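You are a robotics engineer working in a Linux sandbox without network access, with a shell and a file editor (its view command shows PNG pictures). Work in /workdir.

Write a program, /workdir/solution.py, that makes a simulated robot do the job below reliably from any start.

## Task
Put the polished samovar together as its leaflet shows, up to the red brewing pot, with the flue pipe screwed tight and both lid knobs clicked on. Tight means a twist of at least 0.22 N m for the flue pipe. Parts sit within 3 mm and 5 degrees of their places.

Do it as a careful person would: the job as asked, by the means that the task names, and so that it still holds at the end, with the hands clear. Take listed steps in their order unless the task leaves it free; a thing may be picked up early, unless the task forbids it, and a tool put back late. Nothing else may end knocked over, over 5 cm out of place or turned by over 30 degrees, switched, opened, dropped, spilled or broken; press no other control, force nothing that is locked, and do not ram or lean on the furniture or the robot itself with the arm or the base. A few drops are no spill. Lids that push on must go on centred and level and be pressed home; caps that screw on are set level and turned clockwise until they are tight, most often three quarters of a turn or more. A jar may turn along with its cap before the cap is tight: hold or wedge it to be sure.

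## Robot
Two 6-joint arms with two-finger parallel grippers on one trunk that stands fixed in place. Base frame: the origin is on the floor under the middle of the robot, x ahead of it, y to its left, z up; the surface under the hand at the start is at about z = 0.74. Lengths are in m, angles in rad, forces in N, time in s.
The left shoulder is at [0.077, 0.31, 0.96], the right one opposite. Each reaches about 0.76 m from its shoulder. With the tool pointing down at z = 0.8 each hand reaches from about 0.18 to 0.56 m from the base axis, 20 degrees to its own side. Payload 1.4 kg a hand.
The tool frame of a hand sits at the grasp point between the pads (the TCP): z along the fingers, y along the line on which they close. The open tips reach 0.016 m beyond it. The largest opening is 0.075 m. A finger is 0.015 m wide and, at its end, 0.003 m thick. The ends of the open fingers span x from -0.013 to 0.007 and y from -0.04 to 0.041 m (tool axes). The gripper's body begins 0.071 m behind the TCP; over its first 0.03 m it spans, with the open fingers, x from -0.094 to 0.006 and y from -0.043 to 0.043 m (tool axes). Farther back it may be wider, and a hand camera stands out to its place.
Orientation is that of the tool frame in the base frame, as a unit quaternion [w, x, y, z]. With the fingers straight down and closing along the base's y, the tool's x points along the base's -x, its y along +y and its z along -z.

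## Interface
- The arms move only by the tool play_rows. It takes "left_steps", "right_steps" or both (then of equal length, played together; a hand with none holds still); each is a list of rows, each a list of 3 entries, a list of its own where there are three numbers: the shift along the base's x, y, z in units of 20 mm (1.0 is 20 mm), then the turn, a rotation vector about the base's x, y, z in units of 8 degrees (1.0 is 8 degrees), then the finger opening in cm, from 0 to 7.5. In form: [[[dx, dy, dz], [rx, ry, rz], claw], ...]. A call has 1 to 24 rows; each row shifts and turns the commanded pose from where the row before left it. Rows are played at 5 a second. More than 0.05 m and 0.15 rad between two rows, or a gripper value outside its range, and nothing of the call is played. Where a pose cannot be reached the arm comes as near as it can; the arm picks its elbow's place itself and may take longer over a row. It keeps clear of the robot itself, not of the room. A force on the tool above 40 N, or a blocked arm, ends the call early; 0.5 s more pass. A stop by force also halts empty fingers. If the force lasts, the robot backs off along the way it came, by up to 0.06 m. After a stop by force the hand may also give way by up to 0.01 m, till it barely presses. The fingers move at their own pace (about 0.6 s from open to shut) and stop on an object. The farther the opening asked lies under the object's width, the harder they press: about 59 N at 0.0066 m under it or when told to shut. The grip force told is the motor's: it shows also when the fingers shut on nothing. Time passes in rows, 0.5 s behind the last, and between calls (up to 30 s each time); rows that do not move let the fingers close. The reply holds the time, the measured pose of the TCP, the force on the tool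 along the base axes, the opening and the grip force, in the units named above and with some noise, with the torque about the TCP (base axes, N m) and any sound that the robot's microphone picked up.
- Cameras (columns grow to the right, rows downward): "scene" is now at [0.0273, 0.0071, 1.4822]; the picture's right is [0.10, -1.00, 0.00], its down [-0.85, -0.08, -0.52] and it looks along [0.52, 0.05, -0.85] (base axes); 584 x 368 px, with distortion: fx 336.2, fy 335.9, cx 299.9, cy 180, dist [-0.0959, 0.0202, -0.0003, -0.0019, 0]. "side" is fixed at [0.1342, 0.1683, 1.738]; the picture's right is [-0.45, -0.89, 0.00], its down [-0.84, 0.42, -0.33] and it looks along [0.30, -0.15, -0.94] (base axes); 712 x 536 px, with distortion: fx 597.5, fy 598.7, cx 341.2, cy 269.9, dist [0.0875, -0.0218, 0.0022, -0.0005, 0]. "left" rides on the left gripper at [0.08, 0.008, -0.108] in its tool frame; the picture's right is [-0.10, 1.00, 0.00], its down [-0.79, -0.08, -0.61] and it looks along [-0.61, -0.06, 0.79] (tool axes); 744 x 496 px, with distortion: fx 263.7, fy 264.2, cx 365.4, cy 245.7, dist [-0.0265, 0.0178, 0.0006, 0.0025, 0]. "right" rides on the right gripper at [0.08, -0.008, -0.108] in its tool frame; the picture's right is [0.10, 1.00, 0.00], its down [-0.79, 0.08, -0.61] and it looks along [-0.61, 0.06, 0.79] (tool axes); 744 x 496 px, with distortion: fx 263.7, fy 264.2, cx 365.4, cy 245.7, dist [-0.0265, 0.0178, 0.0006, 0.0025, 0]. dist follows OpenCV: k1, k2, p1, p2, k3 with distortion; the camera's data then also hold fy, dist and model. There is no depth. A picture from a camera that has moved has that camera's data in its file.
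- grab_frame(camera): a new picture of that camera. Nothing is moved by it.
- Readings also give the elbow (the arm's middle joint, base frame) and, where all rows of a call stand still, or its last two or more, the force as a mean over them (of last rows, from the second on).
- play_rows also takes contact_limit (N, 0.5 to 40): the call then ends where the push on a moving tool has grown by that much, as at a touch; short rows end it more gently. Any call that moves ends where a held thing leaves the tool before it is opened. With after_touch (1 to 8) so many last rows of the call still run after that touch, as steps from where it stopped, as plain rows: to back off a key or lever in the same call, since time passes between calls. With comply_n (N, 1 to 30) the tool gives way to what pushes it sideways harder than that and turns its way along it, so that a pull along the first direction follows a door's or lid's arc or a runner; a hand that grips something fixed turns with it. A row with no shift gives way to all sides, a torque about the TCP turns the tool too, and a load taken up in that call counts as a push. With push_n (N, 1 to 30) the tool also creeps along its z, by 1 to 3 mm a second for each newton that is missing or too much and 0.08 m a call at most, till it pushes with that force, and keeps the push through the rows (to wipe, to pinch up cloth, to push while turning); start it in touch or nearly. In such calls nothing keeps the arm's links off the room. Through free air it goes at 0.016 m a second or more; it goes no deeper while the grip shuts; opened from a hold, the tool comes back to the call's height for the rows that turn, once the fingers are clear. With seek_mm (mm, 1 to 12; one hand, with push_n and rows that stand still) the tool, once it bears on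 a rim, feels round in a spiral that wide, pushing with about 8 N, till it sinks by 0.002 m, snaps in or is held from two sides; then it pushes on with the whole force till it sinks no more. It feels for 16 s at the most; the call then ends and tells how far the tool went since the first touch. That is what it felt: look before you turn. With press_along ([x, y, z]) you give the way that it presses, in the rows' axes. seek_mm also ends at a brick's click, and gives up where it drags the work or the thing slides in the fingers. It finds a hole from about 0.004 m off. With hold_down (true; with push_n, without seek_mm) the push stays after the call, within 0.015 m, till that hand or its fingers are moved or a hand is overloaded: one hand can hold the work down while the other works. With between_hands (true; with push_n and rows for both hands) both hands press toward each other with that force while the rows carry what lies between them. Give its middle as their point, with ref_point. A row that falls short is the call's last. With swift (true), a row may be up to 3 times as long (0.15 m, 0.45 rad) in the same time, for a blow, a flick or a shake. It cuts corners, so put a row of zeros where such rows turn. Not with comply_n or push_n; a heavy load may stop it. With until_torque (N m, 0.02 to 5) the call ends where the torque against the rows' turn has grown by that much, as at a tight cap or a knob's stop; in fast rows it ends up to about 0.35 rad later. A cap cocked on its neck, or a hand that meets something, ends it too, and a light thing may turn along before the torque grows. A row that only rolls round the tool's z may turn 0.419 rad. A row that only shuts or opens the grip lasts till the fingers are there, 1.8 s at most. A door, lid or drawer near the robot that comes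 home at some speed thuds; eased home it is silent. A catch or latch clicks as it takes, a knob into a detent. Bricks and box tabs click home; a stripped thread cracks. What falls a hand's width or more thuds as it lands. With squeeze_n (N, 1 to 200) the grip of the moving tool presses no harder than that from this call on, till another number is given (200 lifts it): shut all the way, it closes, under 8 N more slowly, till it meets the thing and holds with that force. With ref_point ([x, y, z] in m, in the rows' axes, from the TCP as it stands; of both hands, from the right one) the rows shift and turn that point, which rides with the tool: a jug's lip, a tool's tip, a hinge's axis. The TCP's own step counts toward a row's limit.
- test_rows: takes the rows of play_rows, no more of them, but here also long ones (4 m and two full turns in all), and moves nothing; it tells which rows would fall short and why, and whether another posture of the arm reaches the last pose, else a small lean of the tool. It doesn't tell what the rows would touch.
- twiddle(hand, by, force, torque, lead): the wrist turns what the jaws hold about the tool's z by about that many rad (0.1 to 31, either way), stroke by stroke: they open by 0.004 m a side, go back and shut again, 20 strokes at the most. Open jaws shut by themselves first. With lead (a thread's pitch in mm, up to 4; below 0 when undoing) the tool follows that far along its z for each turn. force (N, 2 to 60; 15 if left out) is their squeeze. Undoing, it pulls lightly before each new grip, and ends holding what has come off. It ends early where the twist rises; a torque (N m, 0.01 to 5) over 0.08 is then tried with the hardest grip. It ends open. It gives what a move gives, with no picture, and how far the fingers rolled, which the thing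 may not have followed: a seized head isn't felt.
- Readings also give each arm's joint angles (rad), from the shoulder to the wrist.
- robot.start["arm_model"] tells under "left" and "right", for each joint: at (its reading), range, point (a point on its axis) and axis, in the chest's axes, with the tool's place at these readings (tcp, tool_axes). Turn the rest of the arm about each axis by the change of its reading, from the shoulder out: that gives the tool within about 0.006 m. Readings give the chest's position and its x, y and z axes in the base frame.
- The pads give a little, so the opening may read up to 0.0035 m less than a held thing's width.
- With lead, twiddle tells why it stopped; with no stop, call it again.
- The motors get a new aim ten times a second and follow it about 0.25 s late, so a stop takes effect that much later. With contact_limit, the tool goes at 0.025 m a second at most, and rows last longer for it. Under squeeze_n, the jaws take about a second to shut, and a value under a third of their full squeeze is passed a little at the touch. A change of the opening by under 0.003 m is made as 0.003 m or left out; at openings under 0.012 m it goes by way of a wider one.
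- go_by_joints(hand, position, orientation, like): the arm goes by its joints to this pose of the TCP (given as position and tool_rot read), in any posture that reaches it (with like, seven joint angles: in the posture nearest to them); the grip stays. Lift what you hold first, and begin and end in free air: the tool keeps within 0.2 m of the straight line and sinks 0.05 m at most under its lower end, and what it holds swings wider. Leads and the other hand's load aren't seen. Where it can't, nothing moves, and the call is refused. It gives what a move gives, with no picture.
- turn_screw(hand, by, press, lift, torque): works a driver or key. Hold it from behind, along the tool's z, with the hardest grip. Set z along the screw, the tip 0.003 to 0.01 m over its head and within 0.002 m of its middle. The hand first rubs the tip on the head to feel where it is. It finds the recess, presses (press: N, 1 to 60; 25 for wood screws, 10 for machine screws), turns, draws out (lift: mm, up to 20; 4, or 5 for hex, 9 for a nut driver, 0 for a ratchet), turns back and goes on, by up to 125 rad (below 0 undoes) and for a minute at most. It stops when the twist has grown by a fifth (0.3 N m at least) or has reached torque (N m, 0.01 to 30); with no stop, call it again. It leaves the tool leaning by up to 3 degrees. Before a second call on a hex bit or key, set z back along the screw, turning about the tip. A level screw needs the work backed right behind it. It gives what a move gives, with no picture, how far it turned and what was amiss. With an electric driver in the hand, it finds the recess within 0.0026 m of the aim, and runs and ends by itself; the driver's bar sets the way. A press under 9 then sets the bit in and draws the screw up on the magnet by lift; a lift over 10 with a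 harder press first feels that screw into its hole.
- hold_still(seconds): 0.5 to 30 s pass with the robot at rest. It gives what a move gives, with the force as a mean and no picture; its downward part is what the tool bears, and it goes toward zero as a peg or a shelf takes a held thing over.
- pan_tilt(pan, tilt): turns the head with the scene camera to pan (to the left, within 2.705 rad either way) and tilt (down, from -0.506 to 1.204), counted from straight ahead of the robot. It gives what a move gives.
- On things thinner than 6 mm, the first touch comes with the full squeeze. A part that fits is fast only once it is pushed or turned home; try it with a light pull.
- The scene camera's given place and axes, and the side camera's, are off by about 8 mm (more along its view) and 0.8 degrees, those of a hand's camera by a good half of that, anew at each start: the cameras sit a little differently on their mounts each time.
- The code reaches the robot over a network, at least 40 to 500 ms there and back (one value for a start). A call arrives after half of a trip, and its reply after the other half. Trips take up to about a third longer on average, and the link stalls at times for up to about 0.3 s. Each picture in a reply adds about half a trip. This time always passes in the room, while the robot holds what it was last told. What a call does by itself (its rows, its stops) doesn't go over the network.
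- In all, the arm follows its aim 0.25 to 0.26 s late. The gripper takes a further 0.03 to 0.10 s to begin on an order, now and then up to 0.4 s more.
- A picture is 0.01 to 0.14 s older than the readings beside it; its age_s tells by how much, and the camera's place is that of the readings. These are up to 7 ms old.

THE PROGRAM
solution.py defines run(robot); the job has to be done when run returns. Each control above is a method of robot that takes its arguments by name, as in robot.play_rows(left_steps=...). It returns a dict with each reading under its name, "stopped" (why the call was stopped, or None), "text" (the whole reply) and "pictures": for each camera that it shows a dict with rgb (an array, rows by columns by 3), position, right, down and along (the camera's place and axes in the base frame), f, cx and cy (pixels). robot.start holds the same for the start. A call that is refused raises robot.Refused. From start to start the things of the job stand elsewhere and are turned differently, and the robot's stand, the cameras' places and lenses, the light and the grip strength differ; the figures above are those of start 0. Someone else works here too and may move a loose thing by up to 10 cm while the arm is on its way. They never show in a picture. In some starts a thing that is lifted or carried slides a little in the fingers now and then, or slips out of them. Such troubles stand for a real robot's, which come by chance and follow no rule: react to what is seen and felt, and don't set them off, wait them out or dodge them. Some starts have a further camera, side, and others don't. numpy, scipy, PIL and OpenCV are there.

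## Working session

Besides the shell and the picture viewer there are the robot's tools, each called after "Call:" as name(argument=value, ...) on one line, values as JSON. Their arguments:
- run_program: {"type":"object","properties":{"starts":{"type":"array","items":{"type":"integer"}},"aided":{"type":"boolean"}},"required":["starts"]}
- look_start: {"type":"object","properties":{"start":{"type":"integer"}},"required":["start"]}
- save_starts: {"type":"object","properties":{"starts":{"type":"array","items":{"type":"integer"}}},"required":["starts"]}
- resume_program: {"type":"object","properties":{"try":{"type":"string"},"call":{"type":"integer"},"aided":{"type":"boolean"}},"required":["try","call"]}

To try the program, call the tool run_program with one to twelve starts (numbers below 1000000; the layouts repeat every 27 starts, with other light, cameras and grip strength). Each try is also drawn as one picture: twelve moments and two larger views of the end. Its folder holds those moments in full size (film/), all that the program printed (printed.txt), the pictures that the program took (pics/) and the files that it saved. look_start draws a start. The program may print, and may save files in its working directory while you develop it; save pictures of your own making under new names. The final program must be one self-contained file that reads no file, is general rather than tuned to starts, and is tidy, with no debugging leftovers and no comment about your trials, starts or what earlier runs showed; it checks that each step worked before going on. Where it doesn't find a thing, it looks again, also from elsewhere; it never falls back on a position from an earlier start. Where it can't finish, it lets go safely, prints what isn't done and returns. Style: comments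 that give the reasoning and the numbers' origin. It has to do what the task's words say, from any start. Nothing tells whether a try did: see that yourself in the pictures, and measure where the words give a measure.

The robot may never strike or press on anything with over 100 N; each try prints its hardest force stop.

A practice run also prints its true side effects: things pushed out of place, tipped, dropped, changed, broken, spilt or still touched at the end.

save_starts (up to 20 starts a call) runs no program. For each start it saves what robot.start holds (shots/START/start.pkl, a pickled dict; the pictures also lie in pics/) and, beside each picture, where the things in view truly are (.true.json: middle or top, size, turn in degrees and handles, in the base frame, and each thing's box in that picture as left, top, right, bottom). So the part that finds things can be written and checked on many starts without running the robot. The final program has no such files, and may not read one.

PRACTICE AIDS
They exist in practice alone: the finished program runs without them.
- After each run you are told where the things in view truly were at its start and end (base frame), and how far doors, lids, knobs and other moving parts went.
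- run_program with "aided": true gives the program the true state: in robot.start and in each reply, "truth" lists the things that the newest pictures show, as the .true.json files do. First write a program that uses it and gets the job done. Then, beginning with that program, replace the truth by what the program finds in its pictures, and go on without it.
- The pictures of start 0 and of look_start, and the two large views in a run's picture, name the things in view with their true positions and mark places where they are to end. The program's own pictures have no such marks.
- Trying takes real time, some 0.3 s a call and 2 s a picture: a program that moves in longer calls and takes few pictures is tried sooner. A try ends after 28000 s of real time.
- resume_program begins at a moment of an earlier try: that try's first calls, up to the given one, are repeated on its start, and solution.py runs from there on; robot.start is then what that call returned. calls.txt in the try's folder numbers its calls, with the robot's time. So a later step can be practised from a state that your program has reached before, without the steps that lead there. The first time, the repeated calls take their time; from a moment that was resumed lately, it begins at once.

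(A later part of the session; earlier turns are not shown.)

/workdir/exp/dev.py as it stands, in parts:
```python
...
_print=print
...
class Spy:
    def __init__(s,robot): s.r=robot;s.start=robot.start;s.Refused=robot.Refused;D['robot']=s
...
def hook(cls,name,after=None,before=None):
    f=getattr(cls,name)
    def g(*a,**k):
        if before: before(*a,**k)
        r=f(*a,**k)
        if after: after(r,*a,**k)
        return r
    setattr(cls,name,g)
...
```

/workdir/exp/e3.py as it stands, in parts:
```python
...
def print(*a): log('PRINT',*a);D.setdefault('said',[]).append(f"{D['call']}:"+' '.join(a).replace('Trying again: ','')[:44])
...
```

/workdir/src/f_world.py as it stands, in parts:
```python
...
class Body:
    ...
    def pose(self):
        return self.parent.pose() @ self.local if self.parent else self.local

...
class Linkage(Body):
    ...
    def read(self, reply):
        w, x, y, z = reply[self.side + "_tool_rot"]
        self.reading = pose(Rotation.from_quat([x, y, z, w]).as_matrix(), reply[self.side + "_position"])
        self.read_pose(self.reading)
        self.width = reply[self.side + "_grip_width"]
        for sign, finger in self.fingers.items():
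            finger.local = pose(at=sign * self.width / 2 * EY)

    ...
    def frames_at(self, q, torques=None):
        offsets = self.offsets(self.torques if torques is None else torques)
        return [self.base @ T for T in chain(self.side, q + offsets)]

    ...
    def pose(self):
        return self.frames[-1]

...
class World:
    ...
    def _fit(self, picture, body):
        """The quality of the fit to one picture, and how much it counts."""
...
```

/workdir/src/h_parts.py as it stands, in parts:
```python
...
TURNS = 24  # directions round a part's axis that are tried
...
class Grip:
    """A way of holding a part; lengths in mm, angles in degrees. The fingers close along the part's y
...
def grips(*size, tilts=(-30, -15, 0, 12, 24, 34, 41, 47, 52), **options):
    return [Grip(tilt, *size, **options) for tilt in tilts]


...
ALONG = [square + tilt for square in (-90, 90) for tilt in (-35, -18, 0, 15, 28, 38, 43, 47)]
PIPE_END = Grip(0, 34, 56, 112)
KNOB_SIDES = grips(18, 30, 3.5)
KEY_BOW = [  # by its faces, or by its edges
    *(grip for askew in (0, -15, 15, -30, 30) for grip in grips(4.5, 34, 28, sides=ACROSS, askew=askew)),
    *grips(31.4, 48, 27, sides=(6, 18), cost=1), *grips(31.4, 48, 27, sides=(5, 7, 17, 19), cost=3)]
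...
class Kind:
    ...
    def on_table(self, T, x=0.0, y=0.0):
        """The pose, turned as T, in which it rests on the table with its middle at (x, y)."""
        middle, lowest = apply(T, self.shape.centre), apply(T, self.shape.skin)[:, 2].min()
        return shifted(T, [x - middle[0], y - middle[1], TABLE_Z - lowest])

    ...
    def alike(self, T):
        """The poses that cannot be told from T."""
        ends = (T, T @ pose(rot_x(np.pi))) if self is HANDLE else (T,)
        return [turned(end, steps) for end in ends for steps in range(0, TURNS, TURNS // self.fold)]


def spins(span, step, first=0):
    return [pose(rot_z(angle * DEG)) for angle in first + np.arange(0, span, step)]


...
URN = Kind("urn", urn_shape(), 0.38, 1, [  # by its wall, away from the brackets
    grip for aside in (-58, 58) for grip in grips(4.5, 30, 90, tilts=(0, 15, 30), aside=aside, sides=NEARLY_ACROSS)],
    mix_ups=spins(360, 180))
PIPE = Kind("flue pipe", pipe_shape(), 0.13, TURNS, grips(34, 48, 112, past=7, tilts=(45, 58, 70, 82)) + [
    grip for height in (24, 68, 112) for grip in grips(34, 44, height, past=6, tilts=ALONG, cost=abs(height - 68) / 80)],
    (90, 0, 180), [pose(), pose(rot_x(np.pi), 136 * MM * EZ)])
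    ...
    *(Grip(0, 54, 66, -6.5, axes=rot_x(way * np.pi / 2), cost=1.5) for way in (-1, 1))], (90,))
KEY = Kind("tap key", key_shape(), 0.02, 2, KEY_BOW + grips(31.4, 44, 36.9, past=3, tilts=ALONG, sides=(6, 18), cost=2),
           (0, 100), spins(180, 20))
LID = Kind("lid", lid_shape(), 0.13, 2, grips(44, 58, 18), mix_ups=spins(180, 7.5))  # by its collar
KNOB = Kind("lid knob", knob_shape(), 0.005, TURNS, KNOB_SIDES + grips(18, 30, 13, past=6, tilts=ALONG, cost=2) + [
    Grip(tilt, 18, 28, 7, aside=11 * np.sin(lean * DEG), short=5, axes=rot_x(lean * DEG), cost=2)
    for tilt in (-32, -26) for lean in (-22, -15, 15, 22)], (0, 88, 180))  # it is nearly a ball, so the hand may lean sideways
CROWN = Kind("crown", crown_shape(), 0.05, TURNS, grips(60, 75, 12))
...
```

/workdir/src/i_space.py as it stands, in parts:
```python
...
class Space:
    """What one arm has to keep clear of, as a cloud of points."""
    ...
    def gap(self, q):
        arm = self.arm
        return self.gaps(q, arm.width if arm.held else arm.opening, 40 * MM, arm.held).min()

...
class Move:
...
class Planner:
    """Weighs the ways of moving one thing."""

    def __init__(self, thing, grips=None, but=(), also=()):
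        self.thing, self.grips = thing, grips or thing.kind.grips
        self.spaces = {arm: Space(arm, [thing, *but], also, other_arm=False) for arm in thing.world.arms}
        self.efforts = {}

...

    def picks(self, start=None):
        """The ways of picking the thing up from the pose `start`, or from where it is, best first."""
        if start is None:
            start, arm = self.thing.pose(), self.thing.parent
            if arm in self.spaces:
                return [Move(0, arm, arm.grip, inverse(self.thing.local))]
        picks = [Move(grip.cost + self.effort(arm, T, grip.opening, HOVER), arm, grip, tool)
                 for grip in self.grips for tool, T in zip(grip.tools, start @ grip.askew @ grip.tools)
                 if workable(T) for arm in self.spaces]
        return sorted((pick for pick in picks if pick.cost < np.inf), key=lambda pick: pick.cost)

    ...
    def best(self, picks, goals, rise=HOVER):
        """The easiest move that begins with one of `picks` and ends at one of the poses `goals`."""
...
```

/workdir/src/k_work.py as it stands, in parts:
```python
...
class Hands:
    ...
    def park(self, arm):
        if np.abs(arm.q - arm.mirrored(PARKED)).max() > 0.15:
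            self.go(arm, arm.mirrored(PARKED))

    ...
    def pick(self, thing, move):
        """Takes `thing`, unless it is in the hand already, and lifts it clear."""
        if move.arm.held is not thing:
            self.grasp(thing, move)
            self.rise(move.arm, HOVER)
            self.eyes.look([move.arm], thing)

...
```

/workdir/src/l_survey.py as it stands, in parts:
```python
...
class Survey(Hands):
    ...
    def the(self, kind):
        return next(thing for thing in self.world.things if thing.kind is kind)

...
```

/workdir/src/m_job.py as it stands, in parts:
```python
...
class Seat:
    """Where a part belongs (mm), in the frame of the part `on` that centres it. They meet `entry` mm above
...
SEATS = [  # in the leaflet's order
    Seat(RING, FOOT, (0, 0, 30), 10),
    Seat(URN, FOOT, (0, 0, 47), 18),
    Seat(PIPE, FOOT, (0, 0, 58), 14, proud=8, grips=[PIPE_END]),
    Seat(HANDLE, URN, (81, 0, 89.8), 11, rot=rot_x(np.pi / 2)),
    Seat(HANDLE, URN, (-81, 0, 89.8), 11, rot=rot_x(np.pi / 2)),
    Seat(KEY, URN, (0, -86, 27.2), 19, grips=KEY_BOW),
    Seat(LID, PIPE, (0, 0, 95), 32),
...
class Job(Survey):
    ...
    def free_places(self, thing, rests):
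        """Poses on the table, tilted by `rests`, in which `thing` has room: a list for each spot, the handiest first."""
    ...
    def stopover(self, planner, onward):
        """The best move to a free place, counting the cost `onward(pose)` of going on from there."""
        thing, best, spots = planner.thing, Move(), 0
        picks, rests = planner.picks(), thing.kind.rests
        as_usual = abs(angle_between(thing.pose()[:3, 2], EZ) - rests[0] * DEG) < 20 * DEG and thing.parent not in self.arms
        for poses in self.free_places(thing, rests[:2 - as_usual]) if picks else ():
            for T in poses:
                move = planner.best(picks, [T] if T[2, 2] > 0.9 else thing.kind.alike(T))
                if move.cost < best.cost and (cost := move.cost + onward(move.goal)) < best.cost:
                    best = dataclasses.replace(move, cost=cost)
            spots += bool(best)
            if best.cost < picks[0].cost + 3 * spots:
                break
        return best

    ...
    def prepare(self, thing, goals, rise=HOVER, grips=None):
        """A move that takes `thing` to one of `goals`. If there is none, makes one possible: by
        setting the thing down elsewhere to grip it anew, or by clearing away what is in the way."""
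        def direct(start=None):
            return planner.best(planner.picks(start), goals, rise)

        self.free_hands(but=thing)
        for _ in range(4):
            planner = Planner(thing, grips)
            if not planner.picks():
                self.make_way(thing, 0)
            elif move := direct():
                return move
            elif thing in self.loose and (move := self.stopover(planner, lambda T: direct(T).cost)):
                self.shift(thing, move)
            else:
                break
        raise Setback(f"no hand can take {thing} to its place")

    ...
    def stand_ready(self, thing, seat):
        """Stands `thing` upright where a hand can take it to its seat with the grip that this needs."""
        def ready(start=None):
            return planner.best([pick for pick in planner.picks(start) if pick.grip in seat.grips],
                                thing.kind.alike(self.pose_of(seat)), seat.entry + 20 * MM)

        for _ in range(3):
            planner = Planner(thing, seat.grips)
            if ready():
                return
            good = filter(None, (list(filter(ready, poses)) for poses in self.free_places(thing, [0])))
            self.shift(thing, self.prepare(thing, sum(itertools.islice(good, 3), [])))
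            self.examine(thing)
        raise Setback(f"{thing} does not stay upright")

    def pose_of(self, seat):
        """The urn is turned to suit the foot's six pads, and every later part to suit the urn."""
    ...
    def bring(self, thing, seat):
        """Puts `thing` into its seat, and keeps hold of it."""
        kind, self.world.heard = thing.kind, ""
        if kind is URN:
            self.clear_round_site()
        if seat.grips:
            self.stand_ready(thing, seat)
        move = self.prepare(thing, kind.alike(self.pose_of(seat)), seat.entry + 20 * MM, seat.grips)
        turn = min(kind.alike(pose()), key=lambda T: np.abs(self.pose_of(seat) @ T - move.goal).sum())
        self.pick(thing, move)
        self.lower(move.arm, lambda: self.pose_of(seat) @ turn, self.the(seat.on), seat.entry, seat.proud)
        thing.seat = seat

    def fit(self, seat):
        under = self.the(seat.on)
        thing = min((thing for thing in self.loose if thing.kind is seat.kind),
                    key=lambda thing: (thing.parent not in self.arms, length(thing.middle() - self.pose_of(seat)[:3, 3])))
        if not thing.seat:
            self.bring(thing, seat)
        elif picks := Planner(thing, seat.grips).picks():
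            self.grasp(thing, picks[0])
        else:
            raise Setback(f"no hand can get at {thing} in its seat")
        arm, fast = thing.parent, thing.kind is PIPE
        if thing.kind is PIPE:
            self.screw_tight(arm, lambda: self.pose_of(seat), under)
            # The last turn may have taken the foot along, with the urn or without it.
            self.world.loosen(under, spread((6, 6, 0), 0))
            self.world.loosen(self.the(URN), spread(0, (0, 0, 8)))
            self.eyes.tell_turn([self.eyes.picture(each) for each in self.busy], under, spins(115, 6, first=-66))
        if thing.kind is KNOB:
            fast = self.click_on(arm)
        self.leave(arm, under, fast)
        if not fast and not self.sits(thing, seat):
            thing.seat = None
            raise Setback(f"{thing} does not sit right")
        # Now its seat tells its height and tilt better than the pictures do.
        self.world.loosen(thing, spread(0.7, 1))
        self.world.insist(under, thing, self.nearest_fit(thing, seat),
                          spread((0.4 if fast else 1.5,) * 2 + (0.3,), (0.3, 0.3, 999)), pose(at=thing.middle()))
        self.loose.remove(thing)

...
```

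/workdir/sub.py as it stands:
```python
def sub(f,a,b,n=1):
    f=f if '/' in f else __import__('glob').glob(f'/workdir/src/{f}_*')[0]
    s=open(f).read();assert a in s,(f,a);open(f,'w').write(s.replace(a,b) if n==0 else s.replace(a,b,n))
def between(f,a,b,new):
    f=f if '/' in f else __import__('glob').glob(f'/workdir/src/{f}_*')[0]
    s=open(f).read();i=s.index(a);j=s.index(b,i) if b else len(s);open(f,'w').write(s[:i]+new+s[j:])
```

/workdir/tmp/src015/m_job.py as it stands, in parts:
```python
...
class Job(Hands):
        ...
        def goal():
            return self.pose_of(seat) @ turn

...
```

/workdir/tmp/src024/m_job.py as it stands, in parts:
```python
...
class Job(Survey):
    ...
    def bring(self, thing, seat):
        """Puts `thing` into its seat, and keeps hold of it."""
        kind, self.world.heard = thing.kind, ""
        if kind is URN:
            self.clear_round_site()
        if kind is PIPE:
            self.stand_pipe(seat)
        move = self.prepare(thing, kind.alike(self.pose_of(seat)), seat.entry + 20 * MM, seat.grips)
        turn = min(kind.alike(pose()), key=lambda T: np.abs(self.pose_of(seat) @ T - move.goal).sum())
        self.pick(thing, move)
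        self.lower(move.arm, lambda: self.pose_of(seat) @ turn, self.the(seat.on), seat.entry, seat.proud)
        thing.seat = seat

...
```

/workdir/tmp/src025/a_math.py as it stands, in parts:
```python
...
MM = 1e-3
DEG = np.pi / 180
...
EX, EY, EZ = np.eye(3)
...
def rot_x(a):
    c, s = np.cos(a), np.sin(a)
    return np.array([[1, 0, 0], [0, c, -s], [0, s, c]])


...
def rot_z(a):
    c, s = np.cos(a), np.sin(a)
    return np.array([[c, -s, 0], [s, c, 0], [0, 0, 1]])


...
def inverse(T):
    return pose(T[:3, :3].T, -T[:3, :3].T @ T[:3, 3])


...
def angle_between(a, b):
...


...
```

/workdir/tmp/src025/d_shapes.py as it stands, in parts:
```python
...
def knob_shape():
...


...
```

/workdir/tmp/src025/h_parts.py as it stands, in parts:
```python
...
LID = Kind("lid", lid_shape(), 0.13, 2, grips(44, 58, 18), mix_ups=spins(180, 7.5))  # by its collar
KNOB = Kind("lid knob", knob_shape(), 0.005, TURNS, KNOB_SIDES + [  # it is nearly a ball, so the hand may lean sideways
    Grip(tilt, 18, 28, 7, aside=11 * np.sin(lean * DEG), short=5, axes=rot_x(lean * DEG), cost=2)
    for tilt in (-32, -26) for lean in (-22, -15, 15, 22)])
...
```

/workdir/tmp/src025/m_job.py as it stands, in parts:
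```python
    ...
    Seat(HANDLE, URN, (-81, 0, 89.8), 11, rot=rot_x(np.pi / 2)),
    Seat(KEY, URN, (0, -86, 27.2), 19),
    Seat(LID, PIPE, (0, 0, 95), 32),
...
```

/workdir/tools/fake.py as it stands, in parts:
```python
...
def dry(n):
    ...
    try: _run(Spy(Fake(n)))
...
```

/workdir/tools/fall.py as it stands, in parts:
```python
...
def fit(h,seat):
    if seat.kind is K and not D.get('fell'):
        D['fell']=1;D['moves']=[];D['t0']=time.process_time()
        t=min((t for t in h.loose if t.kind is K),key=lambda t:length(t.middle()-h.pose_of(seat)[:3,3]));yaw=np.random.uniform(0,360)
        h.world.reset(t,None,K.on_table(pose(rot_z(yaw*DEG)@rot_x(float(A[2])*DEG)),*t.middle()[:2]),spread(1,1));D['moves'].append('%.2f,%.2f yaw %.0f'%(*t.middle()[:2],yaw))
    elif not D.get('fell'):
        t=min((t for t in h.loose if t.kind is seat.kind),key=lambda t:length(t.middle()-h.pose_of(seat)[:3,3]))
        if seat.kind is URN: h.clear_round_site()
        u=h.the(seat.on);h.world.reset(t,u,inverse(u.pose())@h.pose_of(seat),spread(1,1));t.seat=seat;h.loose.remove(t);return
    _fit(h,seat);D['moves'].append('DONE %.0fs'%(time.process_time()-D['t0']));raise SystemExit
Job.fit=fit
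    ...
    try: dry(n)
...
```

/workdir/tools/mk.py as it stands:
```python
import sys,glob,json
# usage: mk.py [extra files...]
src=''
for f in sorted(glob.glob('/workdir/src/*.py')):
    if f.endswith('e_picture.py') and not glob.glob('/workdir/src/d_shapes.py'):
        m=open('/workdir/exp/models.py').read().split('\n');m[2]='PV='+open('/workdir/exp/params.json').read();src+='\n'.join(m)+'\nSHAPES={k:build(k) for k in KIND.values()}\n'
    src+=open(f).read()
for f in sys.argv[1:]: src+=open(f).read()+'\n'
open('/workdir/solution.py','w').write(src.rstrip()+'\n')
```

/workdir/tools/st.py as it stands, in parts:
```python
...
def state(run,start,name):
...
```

```bash
cd /workdir && export OMP_NUM_THREADS=1 && grep -n "JOINT_LOW =\|JOINT_HIGH =" src/c_arm.py && python - <<'E'
exec(open('/workdir/tools/st.py').read())
h=state(25,22,'0surv');h.world.clutter=[]
tl=[-130,-110,-90,-75,-65,-55,-50,-45,-40,-35,-30,30,35,40,45,50,55,60,65,75,90,110,130,140]
print('tilts'.ljust(30),*['%4d'%t for t in tl])
for K,rest,mk in ((KNOB,88,lambda t:Grip(t,18,30,13,past=5,short=0)),(KEY,100,lambda t:Grip(t,31.4,44,36.9,past=2.5,sides=(6,18)))):
    t=h.the(K)
    for xy in ((.33,.1),(.45,.1),(.55,-.2)):
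      for r in (0,rest):
        out=[]
        for a in tl:
            P=Planner(t,[mk(a)],but=h.world.things)
            out.append(sum(bool(P.picks(K.on_table(pose(rot_z(y*DEG)@rot_x(r*DEG)),*xy))) for y in range(0,360,30)))
        print(f'{K.name} {xy} {r}'.ljust(30),*['%4d'%o for o in out])
E
```

```text
12:JOINT_LOW = np.array([-1.75, -0.75, 0.50, -1.536, -1.536, -2.059])
13:JOINT_HIGH = np.array([1.75, 1.62, 2.75, 1.536, 1.536, 2.059])
tilts                          -130 -110  -90  -75  -65  -55  -50  -45  -40  -35  -30   30   35   40   45   50   55   60   65   75   90  110  130  140
lid knob (0.33, 0.1) 0            0    0    0    0    0    0    0    0    0   12   12   12   12   12   12    0    0    0    0    0    0    0    0    0
lid knob (0.33, 0.1) 88           0   10   10   11   10   10    9    8    7    0    0    0    0    0    0    0   10   11   10   10   11   11   10    0
lid knob (0.45, 0.1) 0            0    0    0    0    0    0    0    0    0   12   12   12   12   12   12    0    0    0    0    0    0    0    0    0
lid knob (0.45, 0.1) 88           0    6    8    7    8    8    8    8    8    0    0    0    0    0    0    0    4    5    6    9    8    7    8    0
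lid knob (0.55, -0.2) 0           0    0    0    0    0    0    0    0    0   12   12   12   12   12   12    0    0    0    0    0    0    0    0    0
lid knob (0.55, -0.2) 88          0    2    4    8    7    6    6    6    6    0    0    0    0    0    0    0    2    2    2    2    4    8    6    0
tap key (0.33, 0.1) 0             0    0    0    0    0    0    0    8    8   12   12   12   10   10   10   10   10    0    0    0    0    0    0    0
tap key (0.33, 0.1) 100           9   10   11    9    7    5    0    0    0    0    0    0    0    0    0    0    0    0    6   10   10   11   10   10
tap key (0.45, 0.1) 0             0    0    0    0    0    0    0    6    6    6    6   12   12   12   12   12   12    0    0    0    0    0    0    0
tap key (0.45, 0.1) 100           6    8    7    8    8    8    0    0    0    0    0    0    0    0    0    0    0    0    4    4    8    7    8    8
tap key (0.55, -0.2) 0            0    0    0    0    0    0    0    4    4    4    4   12   12   12   12   12   12    0    0    0    0    0    0    0
tap key (0.55, -0.2) 100          2    4    8    6    6    6    0    0    0    0    0    0    0    0    0    0    0    0    2    2    2    6    7    6
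```

```bash
cd /workdir && export OMP_NUM_THREADS=1 && python - <<'E'
exec(open('/workdir/tools/st.py').read())
tl=[-110,-100,-90,-80,-72,-65,-60,-55,-50,-45,-40,55,60,65,72,80,90,100,110]
print('tilts'.ljust(20),*['%4d'%t for t in tl])
for s in (3,15,16,17,18,20,22,24):
  for name,i,mk in (('8knob',7,lambda t:Grip(t,18,30,13,past=5)),('9knob',8,lambda t:Grip(t,18,30,13,past=5)),('6key',5,lambda t:Grip(t,31.4,44,36.9,past=2.5,sides=(6,18)))):
    h=state(25,s,name);seat=SEATS[i];t=[t for t in h.loose if t.kind is seat.kind][0];out=[]
    for a in tl:
        g=mk(a);P=Planner(t,[g]);out.append(P.best([Move(0,arm,g,T) for arm in h.arms for T in g.tools],[h.pose_of(seat)],seat.entry+.02).cost)
    print(f'{s} {name}'.ljust(20),*['%4.0f'%o if o<999 else '   .' for o in out])
E
```

```text
tilts                -110 -100  -90  -80  -72  -65  -60  -55  -50  -45  -40   55   60   65   72   80   90  100  110
3 8knob                 .    .    .    .    .    2    2    2    1    1    1    1    1    2    2    3    3    .    .
3 9knob                 .    .    .    .    .    2    2    2    1    1    1    1    1    1    2    2    3    .    .
3 6key                  .    .    .    .    .    .    .    .    .    .    .    .    .    .    .    .    .    .    .
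15 8knob                .    .    .    .    .    2    2    2    1    1    1    1    1    2    2    3    3    .    .
15 9knob                .    .    .    .    .    2    2    2    2    1    1    1    1    1    2    2    3    .    .
15 6key                 .    .    .    .    .    .    .    .    .    .    .    .    .    .    .    .    .    .    .
16 8knob                .    .    .    .    .    .   12    3    2    2    1    1    2    2    2    3    3    .    .
16 9knob                .    .    .    .    .    2    2    2    1    1    1    1    1    2    2    2    3    .    .
16 6key                 .    .    .    .    .    .    .    .    .    .    .    .    .    .    .    .    .    .    .
17 8knob                .    .    .    .    .    .    .    2    1    1    1    1    2    2    2    3    3    .    .
17 9knob                .    .    .    .    .    2    2    2    2    2    1    1    1    2    2    2    3    .    .
17 6key                 .    .    .    .    .    .    .    .    .    .    .    .    .    .    .    .    .    .    .
18 8knob                .    .    .    .    .    3    2    2    2    2    2    1    1    2    2    2    3    .    .
18 9knob                .    .    .    .    .    6    3    2    1    1    1    1    1    2    2    2    3    .    .
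18 6key                 .    .    .    .    .    .    .    .    .    .    .    .    .    .    .    .    .    .    .
20 8knob                .    .    .    .    .    2    2    2    1    1    1    1    2    2    2    2    3    .    .
20 9knob                .    .    .    .    .    3    2    2    2    2    2    1    1    2    2    2    3    .    .
20 6key                 .    .    .    .    .    .    .    .    .    .    6    2    .    .    .    .    .    .    .
22 8knob                .    .    .    .    .    .    .    3    2    1    1    1    2    2    2    3    4    .    .
22 9knob                .    .    .    .    .    2    2    2    2    1    1    1    1    2    2    2    3    .    .
22 6key                 .    .    .    .    .    .    .    .    .    .    .    .    .    .    .    .    .    .    .
24 8knob                .    .    .    .    .    2    3    2    1    1    1    1    2    2    2    2    3    .    .
24 9knob                .    .    .    .    .    3    2    2    2    2    1    1    1    2    2    2    3    .    .
24 6key                 .    .    .    .    .    .    .    .    .    .   14    2    .    .    .    .    .    .    .
```

```bash
cd /workdir && export OMP_NUM_THREADS=1 && python - <<'E'
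from sub import *
sub('h','KNOB_SIDES = grips(18, 30, 3.5)\n','KNOB_SIDES = grips(18, 30, 3.5) + grips(18, 30, 13, past=5, tilts=ALONG, cost=2)\n')
sub('h','KNOB_SIDES + grips(18, 30, 13, past=6, tilts=ALONG, cost=2) + [\n','KNOB_SIDES + [  # it is nearly a ball, so the hand may lean sideways\n')
sub('h','(0, 88, 180))  # it is nearly a ball, so the hand may lean sideways','(0, 88, 180))')
sub('h','grips(31.4, 44, 36.9, past=3, tilts=ALONG, sides=(6, 18), cost=2)','grips(31.4, 44, 36.9, past=2.5, tilts=ALONG, sides=(6, 18), cost=4)')
sub('m','Seat(KEY, URN, (0, -86, 27.2), 19, grips=KEY_BOW),','Seat(KEY, URN, (0, -86, 27.2), 19),')
sub('m','''            good = filter(None, (list(filter(ready, poses)) for poses in self.free_places(thing, [0])))
''','''            good = (poses for poses in self.free_places(thing, [0]) if poses and ready(poses[0]))
''')
sub('m','''        as_usual = abs(angle_between(thing.pose()[:3, 2], EZ) - rests[0] * DEG) < 20 * DEG and thing.parent not in self.arms
        for poses in self.free_places(thing, rests[:2 - as_usual]) if picks else ():''','''        if abs(angle_between(thing.pose()[:3, 2], EZ) - rests[0] * DEG) < 20 * DEG and thing.parent not in self.arms:
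            rests = rests[:1]
        # What stands on its head is laid over as far as a hand can lean, and falls the rest of the way.
        for poses in self.free_places(thing, np.minimum(rests, 100)) if picks else ():''')
sub('m','''        move = self.prepare(thing, kind.alike(self.pose_of(seat)), seat.entry + 20 * MM, seat.grips)
        turn = min(kind.alike(pose()), key=lambda T: np.abs(self.pose_of(seat) @ T - move.goal).sum())
''','''        turns = kind.alike(pose())
        if kind is KEY and not any(pick.grip in KEY_BOW for pick in Planner(thing, but=self.loose).picks()):
            turns = spins(360, 15)  # it has fallen over: it goes in at any angle, and is turned at the next attempt
        move = self.prepare(thing, self.pose_of(seat) @ turns, seat.entry + 20 * MM, seat.grips)
        turn = min(turns, key=lambda T: np.abs(self.pose_of(seat) @ T - move.goal).sum())
''')
E
python tools/mk.py exp/dev.py exp/e3.py; (timeout 500 python tools/fall.py KNOB 88 "range(0,27,2)" > tmp/f1.txt 2>&1;timeout 250 python tools/fall.py KNOB 180 "range(1,27,4)" >> tmp/f1.txt 2>&1 ) & timeout 500 python tools/fall.py KEY 100 "range(0,27,2)" | cut -c1-250; cut -c1-250 tmp/f1.txt
```

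```text
0 0.53,-0.24 yaw 198 key:r7 key:r7 key:r7 key:l3 key:l1 DONE 19s ['51:the left arm finds no way', '54:the left arm finds no way', '76:the tap key does not sit right']
2 cpu 7 sim 159 0.67,0.05 yaw 157 ['Giving up: too many setbacks. Not fitted: th', 'no hand can get at the tap key']
4 0.55,0.01 yaw 348 key:r7 key:r7 key:r7 key:l3 key:l1 DONE 18s ['53:the left arm finds no way', '56:the left arm finds no way', '80:the tap key does not sit right']
6 0.56,-0.18 yaw 321 key:r7 key:l5 DONE 2s ['109:the tap key does not sit right']
8 0.51,-0.32 yaw 314 key:r7 key:r7 key:l3 key:l1 DONE 12s ['31:the left arm finds no way', '55:the tap key does not sit right']
10 cpu 182 sim 274 0.52,-0.15 yaw 278 key:r12 key:r12 key:r12 key:r12 key:r12 key:r12 key:r12 key:r12 ['Giving up: too many setbacks. Not fitted: th', 'the right arm finds no way']
12 0.62,-0.15 yaw 55 key:r17 key:r17 key:r17 key:r7 key:l3 key:l1 DONE 19s ['52:the left arm finds no way', '55:the left arm finds no way', '96:the tap key does not sit right']
14 cpu 13 sim 273 0.66,-0.06 yaw 185 ['Giving up: too many setbacks. Not fitted: th', 'no hand can get at the tap key']
16 cpu 194 sim 193 0.53,-0.25 yaw 80 key:r17 key:r17 key:r17 key:r17 key:r17 key:r17 key:r17 key:r17 ['Giving up: too many setbacks. Not fitted: th', 'the right arm finds no way']
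0 cpu 489 sim 153 0.48,0.21 yaw 198 ['Giving up: too many setbacks. Not fitted: th', 'no hand can take the lid knob to its place']
```

```bash
cd /workdir && export OMP_NUM_THREADS=1 && pkill -f fall.py; sleep 1; pkill -f fall.py; python - <<'E'
from sub import *
sub('m','''            return planner.best(planner.picks(start), goals, rise)
''','''            return planner.best(planner.picks(start, grips), goals, rise)
''')
sub('m','planner = Planner(thing, grips)','planner = Planner(thing)')
sub('m','''            return planner.best([pick for pick in planner.picks(start) if pick.grip in seat.grips],
                                thing.kind.alike(self.pose_of(seat)), seat.entry + 20 * MM)''','''            return planner.best(planner.picks(start, seat.grips), thing.kind.alike(self.pose_of(seat)), seat.entry + 20 * MM)''')
sub('m','planner = Planner(thing, seat.grips)','planner = Planner(thing)')
sub('m','Planner(thing, seat.grips).picks()','Planner(thing).picks(grips=seat.grips)')
sub('m','''        if seat.grips:
            self.stand_ready''','''        if kind is PIPE:
            self.stand_ready''')
sub('m','"""A move that takes `thing` to one of `goals`. If there is none, makes one possible: by\n        setting','"""A move that takes `thing` to one of `goals`, with one of `grips`. If there is none, makes one\n        possible: by setting')
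sub('i','''    def __init__(self, thing, grips=None, but=(), also=()):
        self.thing, self.grips = thing, grips or thing.kind.grips
''','''    def __init__(self, thing, but=(), also=()):
        self.thing = thing
''')
sub('i','''    def picks(self, start=None):
        """The ways of picking the thing up from the pose `start`, or from where it is, best first."""
''','''    def picks(self, start=None, grips=None):
        """The ways of picking the thing up from the pose `start`, or from where it is, best first."""
        grips = grips or self.thing.kind.grips
''')
sub('i','return [Move(0, arm, arm.grip, inverse(self.thing.local))]','return [Move(0, arm, arm.grip, inverse(self.thing.local))] if arm.grip in grips else []')
sub('i','for grip in self.grips for tool','for grip in grips for tool')
E
python tools/mk.py exp/dev.py exp/e3.py; cat > tmp/dbg.py <<'E'
import sys;sys.argv=['','KEY','100','[]'];exec(open('/workdir/tools/fall.py').read())
def rep(r,s,goal):
    if not r:
        a=s.arm;s2=Space(a,other_arm=False)
        _print('NOWAY',a.side,a.q.round(2),goal.round(2),'gaps',s.gap(a.q).round(3),s.gap(goal).round(3),'without other',s2.gap(a.q).round(3),s2.gap(goal).round(3),a.pose()[:3,3].round(2),[o.pose()[:3,2:].T.round(2) for o in a.world.arms if o is not a],a.frames_at(goal)[-1][:3,2:].T.round(2));raise SystemExit
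hook(Space,'way_to',rep)
for n in (0,10,16):
    D['fell']=0;np.random.seed(n)
    try: dry(n)
    except SystemExit: pass
E
python tmp/dbg.py
```

```text
NOWAY left [-0.8  0.5  1.7  0.7 -0.  -0. ] [ 1.3 -0.1  1.8  1.2  0.   0. ] gaps -0.004 0.04 without other -0.004 0.04 [0.3 0.  0.8] [array([[ 0.1,  0.1, -1. ],
       [ 0.3, -0.2,  0.9]])] [[ 0.1  0.3 -1. ]
 [ 0.1  0.6  1. ]]
NOWAY right [0.9 0.9 1.2 0.5 0.  0. ] [-1.3 -0.1  1.8  1.2 -0.  -0. ] gaps -0.005 0.04 without other -0.005 0.04 [0.4 0.1 0.8] [array([[-0. , -0. , -1. ],
       [ 0.4,  0.3,  0.8]])] [[ 0.1 -0.3 -1. ]
 [ 0.1 -0.6  1. ]]
NOWAY right [ 0.8  0.8  1.4  0.3 -0.1  0.4] [-1.3 -0.1  1.8  1.2 -0.  -0. ] gaps -0.005 0.04 without other -0.005 0.04 [0.4 0.1 0.8] [array([[ 0.4, -0. , -0.9],
       [ 0.4,  0.3,  0.8]])] [[ 0.1 -0.3 -1. ]
 [ 0.1 -0.6  1. ]]
```

```bash
cd /workdir && export OMP_NUM_THREADS=1 && python - <<'E'
from sub import *
sub('/workdir/tools/fall.py',"        u=h.the(seat.on);","        for a in h.busy[::-1]+h.arms: h.park(a)\n        u=h.the(seat.on);")
sub('/workdir/tools/fall.py',"    _fit(h,seat);","    if len(D['said'])>2: raise SystemExit\n    _fit(h,seat);")
E
(timeout 280 python tools/fall.py KNOB 88 "range(0,27,2)" > tmp/f1.txt 2>&1;timeout 250 python tools/fall.py KNOB 180 "range(1,27,4)" >> tmp/f1.txt 2>&1 ) & timeout 500 python tools/fall.py KEY 100 "range(0,27,2)" | cut -c1-200; wait; cut -c1-200 tmp/f1.txt
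```

```text
0 0.53,-0.24 yaw 198 key:r7 key:l3 key:l1 DONE 3s ['72:the tap key does not sit right']
2 0.67,0.05 yaw 157 ['55:no hand can get at the tap key', '57:no hand can get at the tap key', '58:no hand can get at the tap key']
4 0.55,0.01 yaw 348 key:r7 key:l3 key:l1 DONE 3s ['76:the tap key does not sit right']
6 0.56,-0.18 yaw 321 key:r7 key:l5 DONE 2s ['110:the tap key does not sit right']
8 0.51,-0.32 yaw 314 key:r7 key:l3 key:l1 DONE 4s ['52:the tap key does not sit right']
10 0.52,-0.15 yaw 278 key:r12 key:r7 key:l2 key:l1 DONE 4s ['148:the tap key does not sit right']
12 0.62,-0.15 yaw 55 key:r17 key:r7 key:l3 key:l1 DONE 4s ['92:the tap key does not sit right']
14 0.66,-0.06 yaw 185 ['100:no hand can get at the tap key', '102:no hand can get at the tap key', '103:no hand can get at the tap key']
16 0.53,-0.25 yaw 80 key:r17 key:r8 key:l3 key:l1 DONE 4s ['112:the tap key does not sit right']
18 0.51,0.00 yaw 234 ['116:no hand can get at the tap key', '118:no hand can get at the tap key', '119:no hand can get at the tap key']
20 0.52,0.23 yaw 212 key:l13 key:r7 key:r6 DONE 4s ['113:the tap key does not sit right']
22 0.47,-0.29 yaw 75 key:r12 key:r7 key:l3 key:l1 DONE 4s ['130:the tap key does not sit right']
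24 0.44,-0.27 yaw 346 key:r7 key:r8 DONE 1s ['98:the tap key does not sit right']
26 0.63,0.09 yaw 111 ['100:no hand can get at the tap key', '102:no hand can get at the tap key', '103:no hand can get at the tap key']
0 0.48,0.21 yaw 198 knob:l7 knob:r4 DONE 4s []
2 0.34,0.18 yaw 157 knob:l8 knob:r4 DONE 4s []
4 0.28,0.18 yaw 348 knob:l9 knob:r4 DONE 4s []
6 0.44,0.33 yaw 321 knob:l6 DONE 1s []
8 0.47,0.16 yaw 314 knob:l7 knob:r4 DONE 5s []
10 0.44,0.21 yaw 278 knob:l7 knob:r4 DONE 3s []
12 0.30,0.14 yaw 55 ['54:no hand can get at the lid knob', '56:no hand can get at the lid knob', '57:no hand can get at the lid knob']
14 0.31,-0.06 yaw 185 pot:l0 knob:r8 knob:r4 DONE 5s []
16 0.30,0.16 yaw 80 knob:r12 knob:r5 DONE 3s []
18 0.44,0.13 yaw 234 knob:l8 knob:r4 DONE 3s []
20 0.35,0.17 yaw 212 ['75:no hand can get at the lid knob', '77:no hand can get at the lid knob', '78:no hand can get at the lid knob']
22 0.34,0.18 yaw 75 knob:l12 knob:l7 knob:r4 DONE 8s []
24 0.37,0.15 yaw 346 knob:l9 knob:r4 DONE 6s []
26 0.26,0.15 yaw 111 knob:l10 knob:l6 DONE 3s []
1 0.46,0.16 yaw 150 ['52:no hand can get at the lid knob', '54:no hand can get at the lid knob', '55:no hand can get at the lid knob']
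5 0.26,0.22 yaw 80 ['91:no hand can get at the lid knob', '93:no hand can get at the lid knob', '94:no hand can get at the lid knob']
9 0.37,-0.17 yaw 4 ['53:no hand can get at the lid knob', '55:no hand can get at the lid knob', '56:no hand can get at the lid knob']
13 0.31,-0.21 yaw 280 ['52:no hand can get at the lid knob', '54:no hand can get at the lid knob', '55:no hand can get at the lid knob']
17 0.58,0.23 yaw 106 ['75:no hand can get at the lid knob', '77:no hand can get at the lid knob', '78:no hand can get at the lid knob']
21 0.33,0.19 yaw 18 ['77:no hand can get at the lid knob', '79:no hand can get at the lid knob', '80:no hand can get at the lid knob']
25 0.32,0.17 yaw 313 ['72:no hand can get at the lid knob', '74:no hand can get at the lid knob', '75:no hand can get at the lid knob']
```

```bash
cd /workdir && export OMP_NUM_THREADS=1 && python - <<'E'
from sub import *
between('h','KNOB = Kind(','CROWN = Kind(','''KNOB = Kind("lid knob", knob_shape(), 0.005, TURNS, KNOB_SIDES + [  # leaning sideways, by its ends, or standing on its head
    *(Grip(tilt, 18, 28, 7, aside=11 * np.sin(lean * DEG), short=5, axes=rot_x(lean * DEG), cost=2)
      for tilt in (-32, -26) for lean in (-22, -15, 15, 22)),
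    *(Grip(0, 19, 30, -4.5, aside=9.5 * way, axes=rot_x(way * np.pi / 2), cost=3) for way in (-1, 1)),
    *grips(17.5, 30, 4.5, past=6, tilts=(-140, -133, 145), cost=3)], (0, 88, 180))
''')
E
python tools/mk.py exp/dev.py exp/e3.py
(timeout 250 python tools/fall.py KNOB 180 "range(1,27,4)" > tmp/f1.txt 2>&1 ) & timeout 250 python tools/fall.py KNOB 88 "[12,20,1,3,5,7]" | cut -c1-200; wait; cut -c1-200 tmp/f1.txt
```

```text
12 0.30,0.14 yaw 55 knob:l10 knob:r5 DONE 4s []
20 0.35,0.17 yaw 212 knob:l11 knob:r5 DONE 6s []
1 0.46,0.16 yaw 150 knob:l8 knob:r5 DONE 4s []
3 0.54,0.32 yaw 198 knob:l4 DONE 1s []
5 0.26,0.22 yaw 80 knob:l11 knob:r5 DONE 3s []
7 0.32,-0.04 yaw 27 pot:l1 knob:r4 DONE 2s []
1 0.46,0.16 yaw 150 knob:l10 knob:r4 DONE 3s []
5 0.26,0.22 yaw 80 knob:l10 knob:r4 DONE 3s []
9 0.37,-0.17 yaw 4 knob:l11 knob:r4 DONE 3s []
13 0.31,-0.21 yaw 280 knob:r10 knob:r5 DONE 2s []
17 0.58,0.23 yaw 106 knob:l11 knob:r4 DONE 3s []
21 0.33,0.19 yaw 18 knob:l11 knob:r5 DONE 2s []
25 0.32,0.17 yaw 313 knob:l14 knob:l6 DONE 3s []
```

```bash
cd /workdir && export OMP_NUM_THREADS=1 && (timeout 570 python tools/fake.py "range(0,27,2)" > tmp/f1.txt 2>&1 ) & cd /workdir && timeout 570 python tools/fake.py "range(1,27,2)" | cut -c1-260; wait; cut -c1-260 /workdir/tmp/f1.txt
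```

```text
1 cpu 19 sim 753 pipe:l1 foot:l0 ring:l1 urn:l0 pipe:l1 pipe:l1 handle:r4 handle:r4 key:r2 lid:r1 knob:l1 knob:r1 crown:l1 pot:l2 cap:r1 []
3 cpu 23 sim 939 key:r0 foot:l0 ring:l1 crown:l0 urn:l0 pipe:l5 pipe:l2 pipe:l1 handle:l5 holder:l1 handle:l7 key:r4 lid:l1 knob:l1 knob:l1 crown:l0 pot:l4 cap:l4 []
5 cpu 25 sim 889 crown:l0 foot:l0 ring:l1 pipe:l0 knob:l2 urn:l1 urn:l0 pipe:l2 pipe:l1 handle:r4 handle:r4 key:l2 lid:r1 knob:r1 knob:l1 crown:l0 pot:r1 cap:r1 []
7 cpu 25 sim 906 crown:l0 knob:l1 foot:l0 ring:l3 lid:l0 urn:l0 pipe:l7 pipe:l1 handle:r4 handle:r4 key:l2 lid:l1 knob:r2 knob:l1 crown:l0 pot:l1 cap:l1 []
9 cpu 22 sim 812 ring:l1 foot:l0 ring:l1 urn:l1 pipe:l5 pipe:l2 pipe:l1 handle:r4 handle:r5 key:r4 lid:r1 knob:l1 knob:l1 crown:l0 pot:r1 cap:r1 []
11 cpu 25 sim 898 cap:l0 knob:l1 foot:l0 ring:l1 urn:l1 urn:l0 pipe:l5 pipe:l3 pipe:l1 handle:r4 handle:r4 key:r6 lid:r1 knob:l1 knob:l1 crown:l1 pot:r2 cap:l1 []
13 cpu 21 sim 803 knob:l1 foot:l0 ring:l1 urn:l0 pipe:l4 pipe:l3 pipe:l1 handle:r4 handle:r4 key:r3 lid:r1 knob:l1 knob:l1 crown:r1 pot:r1 cap:r1 []
15 cpu 19 sim 788 lid:l1 foot:l0 ring:l1 urn:l1 pipe:l3 pipe:l1 handle:r6 handle:l8 key:l3 lid:l1 knob:l1 knob:l2 crown:r1 pot:l2 cap:r1 []
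17 cpu 23 sim 912 lid:l0 crown:l1 foot:l0 ring:l2 urn:l0 pipe:l4 pipe:l2 pipe:l1 handle:r4 handle:r4 key:l5 lid:l1 knob:l1 knob:l1 crown:l1 pot:r1 cap:r1 []
19 cpu 29 sim 847 ring:l1 knob:l1 foot:l0 ring:l1 urn:l0 pipe:l3 pipe:l1 handle:r4 handle:r4 key:r3 lid:r1 knob:l3 knob:l1 crown:l0 pot:r2 cap:r1 []
21 cpu 22 sim 823 ring:l1 knob:l2 foot:l1 ring:l1 urn:l0 pipe:l4 pipe:l1 handle:r4 handle:r4 key:r4 lid:r1 knob:l1 knob:l2 crown:l1 pot:r2 cap:r1 []
23 cpu 22 sim 865 crown:l0 foot:l0 ring:l1 lid:r0 urn:l1 pipe:l5 pipe:l2 pipe:l1 handle:r4 handle:r4 key:r3 lid:r1 knob:l3 knob:l1 crown:l0 pot:l1 cap:r5 []
25 cpu 23 sim 864 crown:l0 foot:l0 ring:l1 lid:l0 urn:l0 pipe:l2 pipe:l1 handle:r5 handle:r5 key:l4 key:l1 lid:l1 knob:l3 knob:l1 crown:l0 pot:l1 cap:l1 []
0 cpu 21 sim 790 crown:l0 foot:l0 ring:l2 urn:l0 pipe:l4 pipe:l2 pipe:l1 handle:r4 handle:r4 key:r2 lid:r1 knob:l1 knob:l1 crown:l0 pot:l1 cap:r1 []
2 cpu 21 sim 830 crown:l0 foot:l0 ring:l1 urn:l0 pipe:l3 pipe:l2 pipe:l1 handle:r4 handle:r4 key:l4 key:l1 lid:r1 knob:l1 knob:l2 crown:l1 pot:l0 cap:r1 []
4 cpu 21 sim 803 ring:l1 foot:l0 ring:l1 urn:l1 pipe:l7 pipe:l1 handle:r4 handle:r4 key:l6 lid:r1 knob:r1 knob:r2 crown:r1 pot:r2 cap:r1 []
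6 cpu 22 sim 833 lid:l0 knob:r2 foot:l0 ring:l1 crown:l0 urn:l2 pipe:l1 pipe:l1 handle:r5 handle:r6 key:r4 lid:l1 knob:l1 knob:l1 crown:l0 pot:l1 cap:r3 []
8 cpu 18 sim 725 foot:l0 ring:l1 urn:l0 pipe:l2 pipe:l1 handle:r4 handle:r4 key:r2 lid:r1 knob:l1 knob:l1 crown:l0 pot:r1 cap:r1 []
10 cpu 26 sim 971 crown:l0 knob:l1 foot:l1 ring:l1 lid:l1 cap:l0 urn:l1 pipe:l5 pipe:l1 handle:r5 key:l3 handle:r5 key:l1 lid:l1 knob:l1 knob:l1 crown:l1 pot:l1 cap:l1 []
12 cpu 22 sim 822 crown:r0 foot:l0 ring:l1 urn:l1 pipe:l4 pipe:l1 handle:r4 handle:r4 key:r5 key:l1 lid:r1 knob:l2 knob:l1 crown:r0 pot:l1 cap:r1 []
14 cpu 35 sim 985 knob:l1 foot:l0 ring:l1 crown:l0 knob:l1 urn:l0 pipe:l4 pipe:l1 handle:r4 handle:r4 key:r3 key:l1 lid:l1 knob:l1 knob:l1 crown:l0 pot:l0 cap:l1 []
16 cpu 22 sim 854 crown:l0 foot:l0 ring:l1 lid:l0 urn:l1 urn:l0 pipe:l3 pipe:l1 handle:r4 handle:r4 key:r2 lid:l1 knob:l2 knob:l1 crown:l0 pot:r1 cap:r1 []
18 cpu 29 sim 977 lid:l0 pipe:l0 foot:l1 ring:l1 crown:r0 knob:l8 urn:l2 pipe:l3 pipe:l1 handle:r4 handle:r4 key:l2 key:l1 lid:l1 knob:l2 knob:l1 crown:l0 pot:r2 cap:r1 []
20 cpu 21 sim 822 crown:l0 foot:l0 ring:l1 lid:l0 urn:l0 pipe:l1 pipe:l1 handle:r4 handle:r6 key:l2 lid:l1 knob:l2 knob:l1 crown:l0 pot:r1 cap:r1 []
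22 cpu 23 sim 853 cap:l0 knob:r1 foot:l0 ring:l1 lid:r0 urn:l0 pipe:l4 pipe:l1 handle:r4 handle:r4 key:r2 lid:r1 knob:l1 knob:r1 crown:l0 pot:r2 cap:l1 []
24 cpu 20 sim 797 lid:l1 foot:l0 ring:l2 crown:l0 urn:l0 pipe:l2 pipe:l1 handle:r4 handle:r4 key:r2 lid:l1 knob:l2 knob:l1 crown:l0 pot:r2 cap:r1 []
26 cpu 24 sim 960 ring:r1 cap:l0 foot:r0 ring:r1 crown:r1 urn:l1 urn:l0 pipe:l2 pipe:l1 handle:r4 handle:r4 key:l4 key:l1 lid:r1 knob:r2 knob:r2 crown:r1 pot:r1 cap:l1 []
```

```bash
cd /workdir; rm -rf tmp/src026; cp -r src tmp/src026; df -h /workdir | tail -1
```

```text
/dev/vda        252G  7.1G   75G   9% /
```

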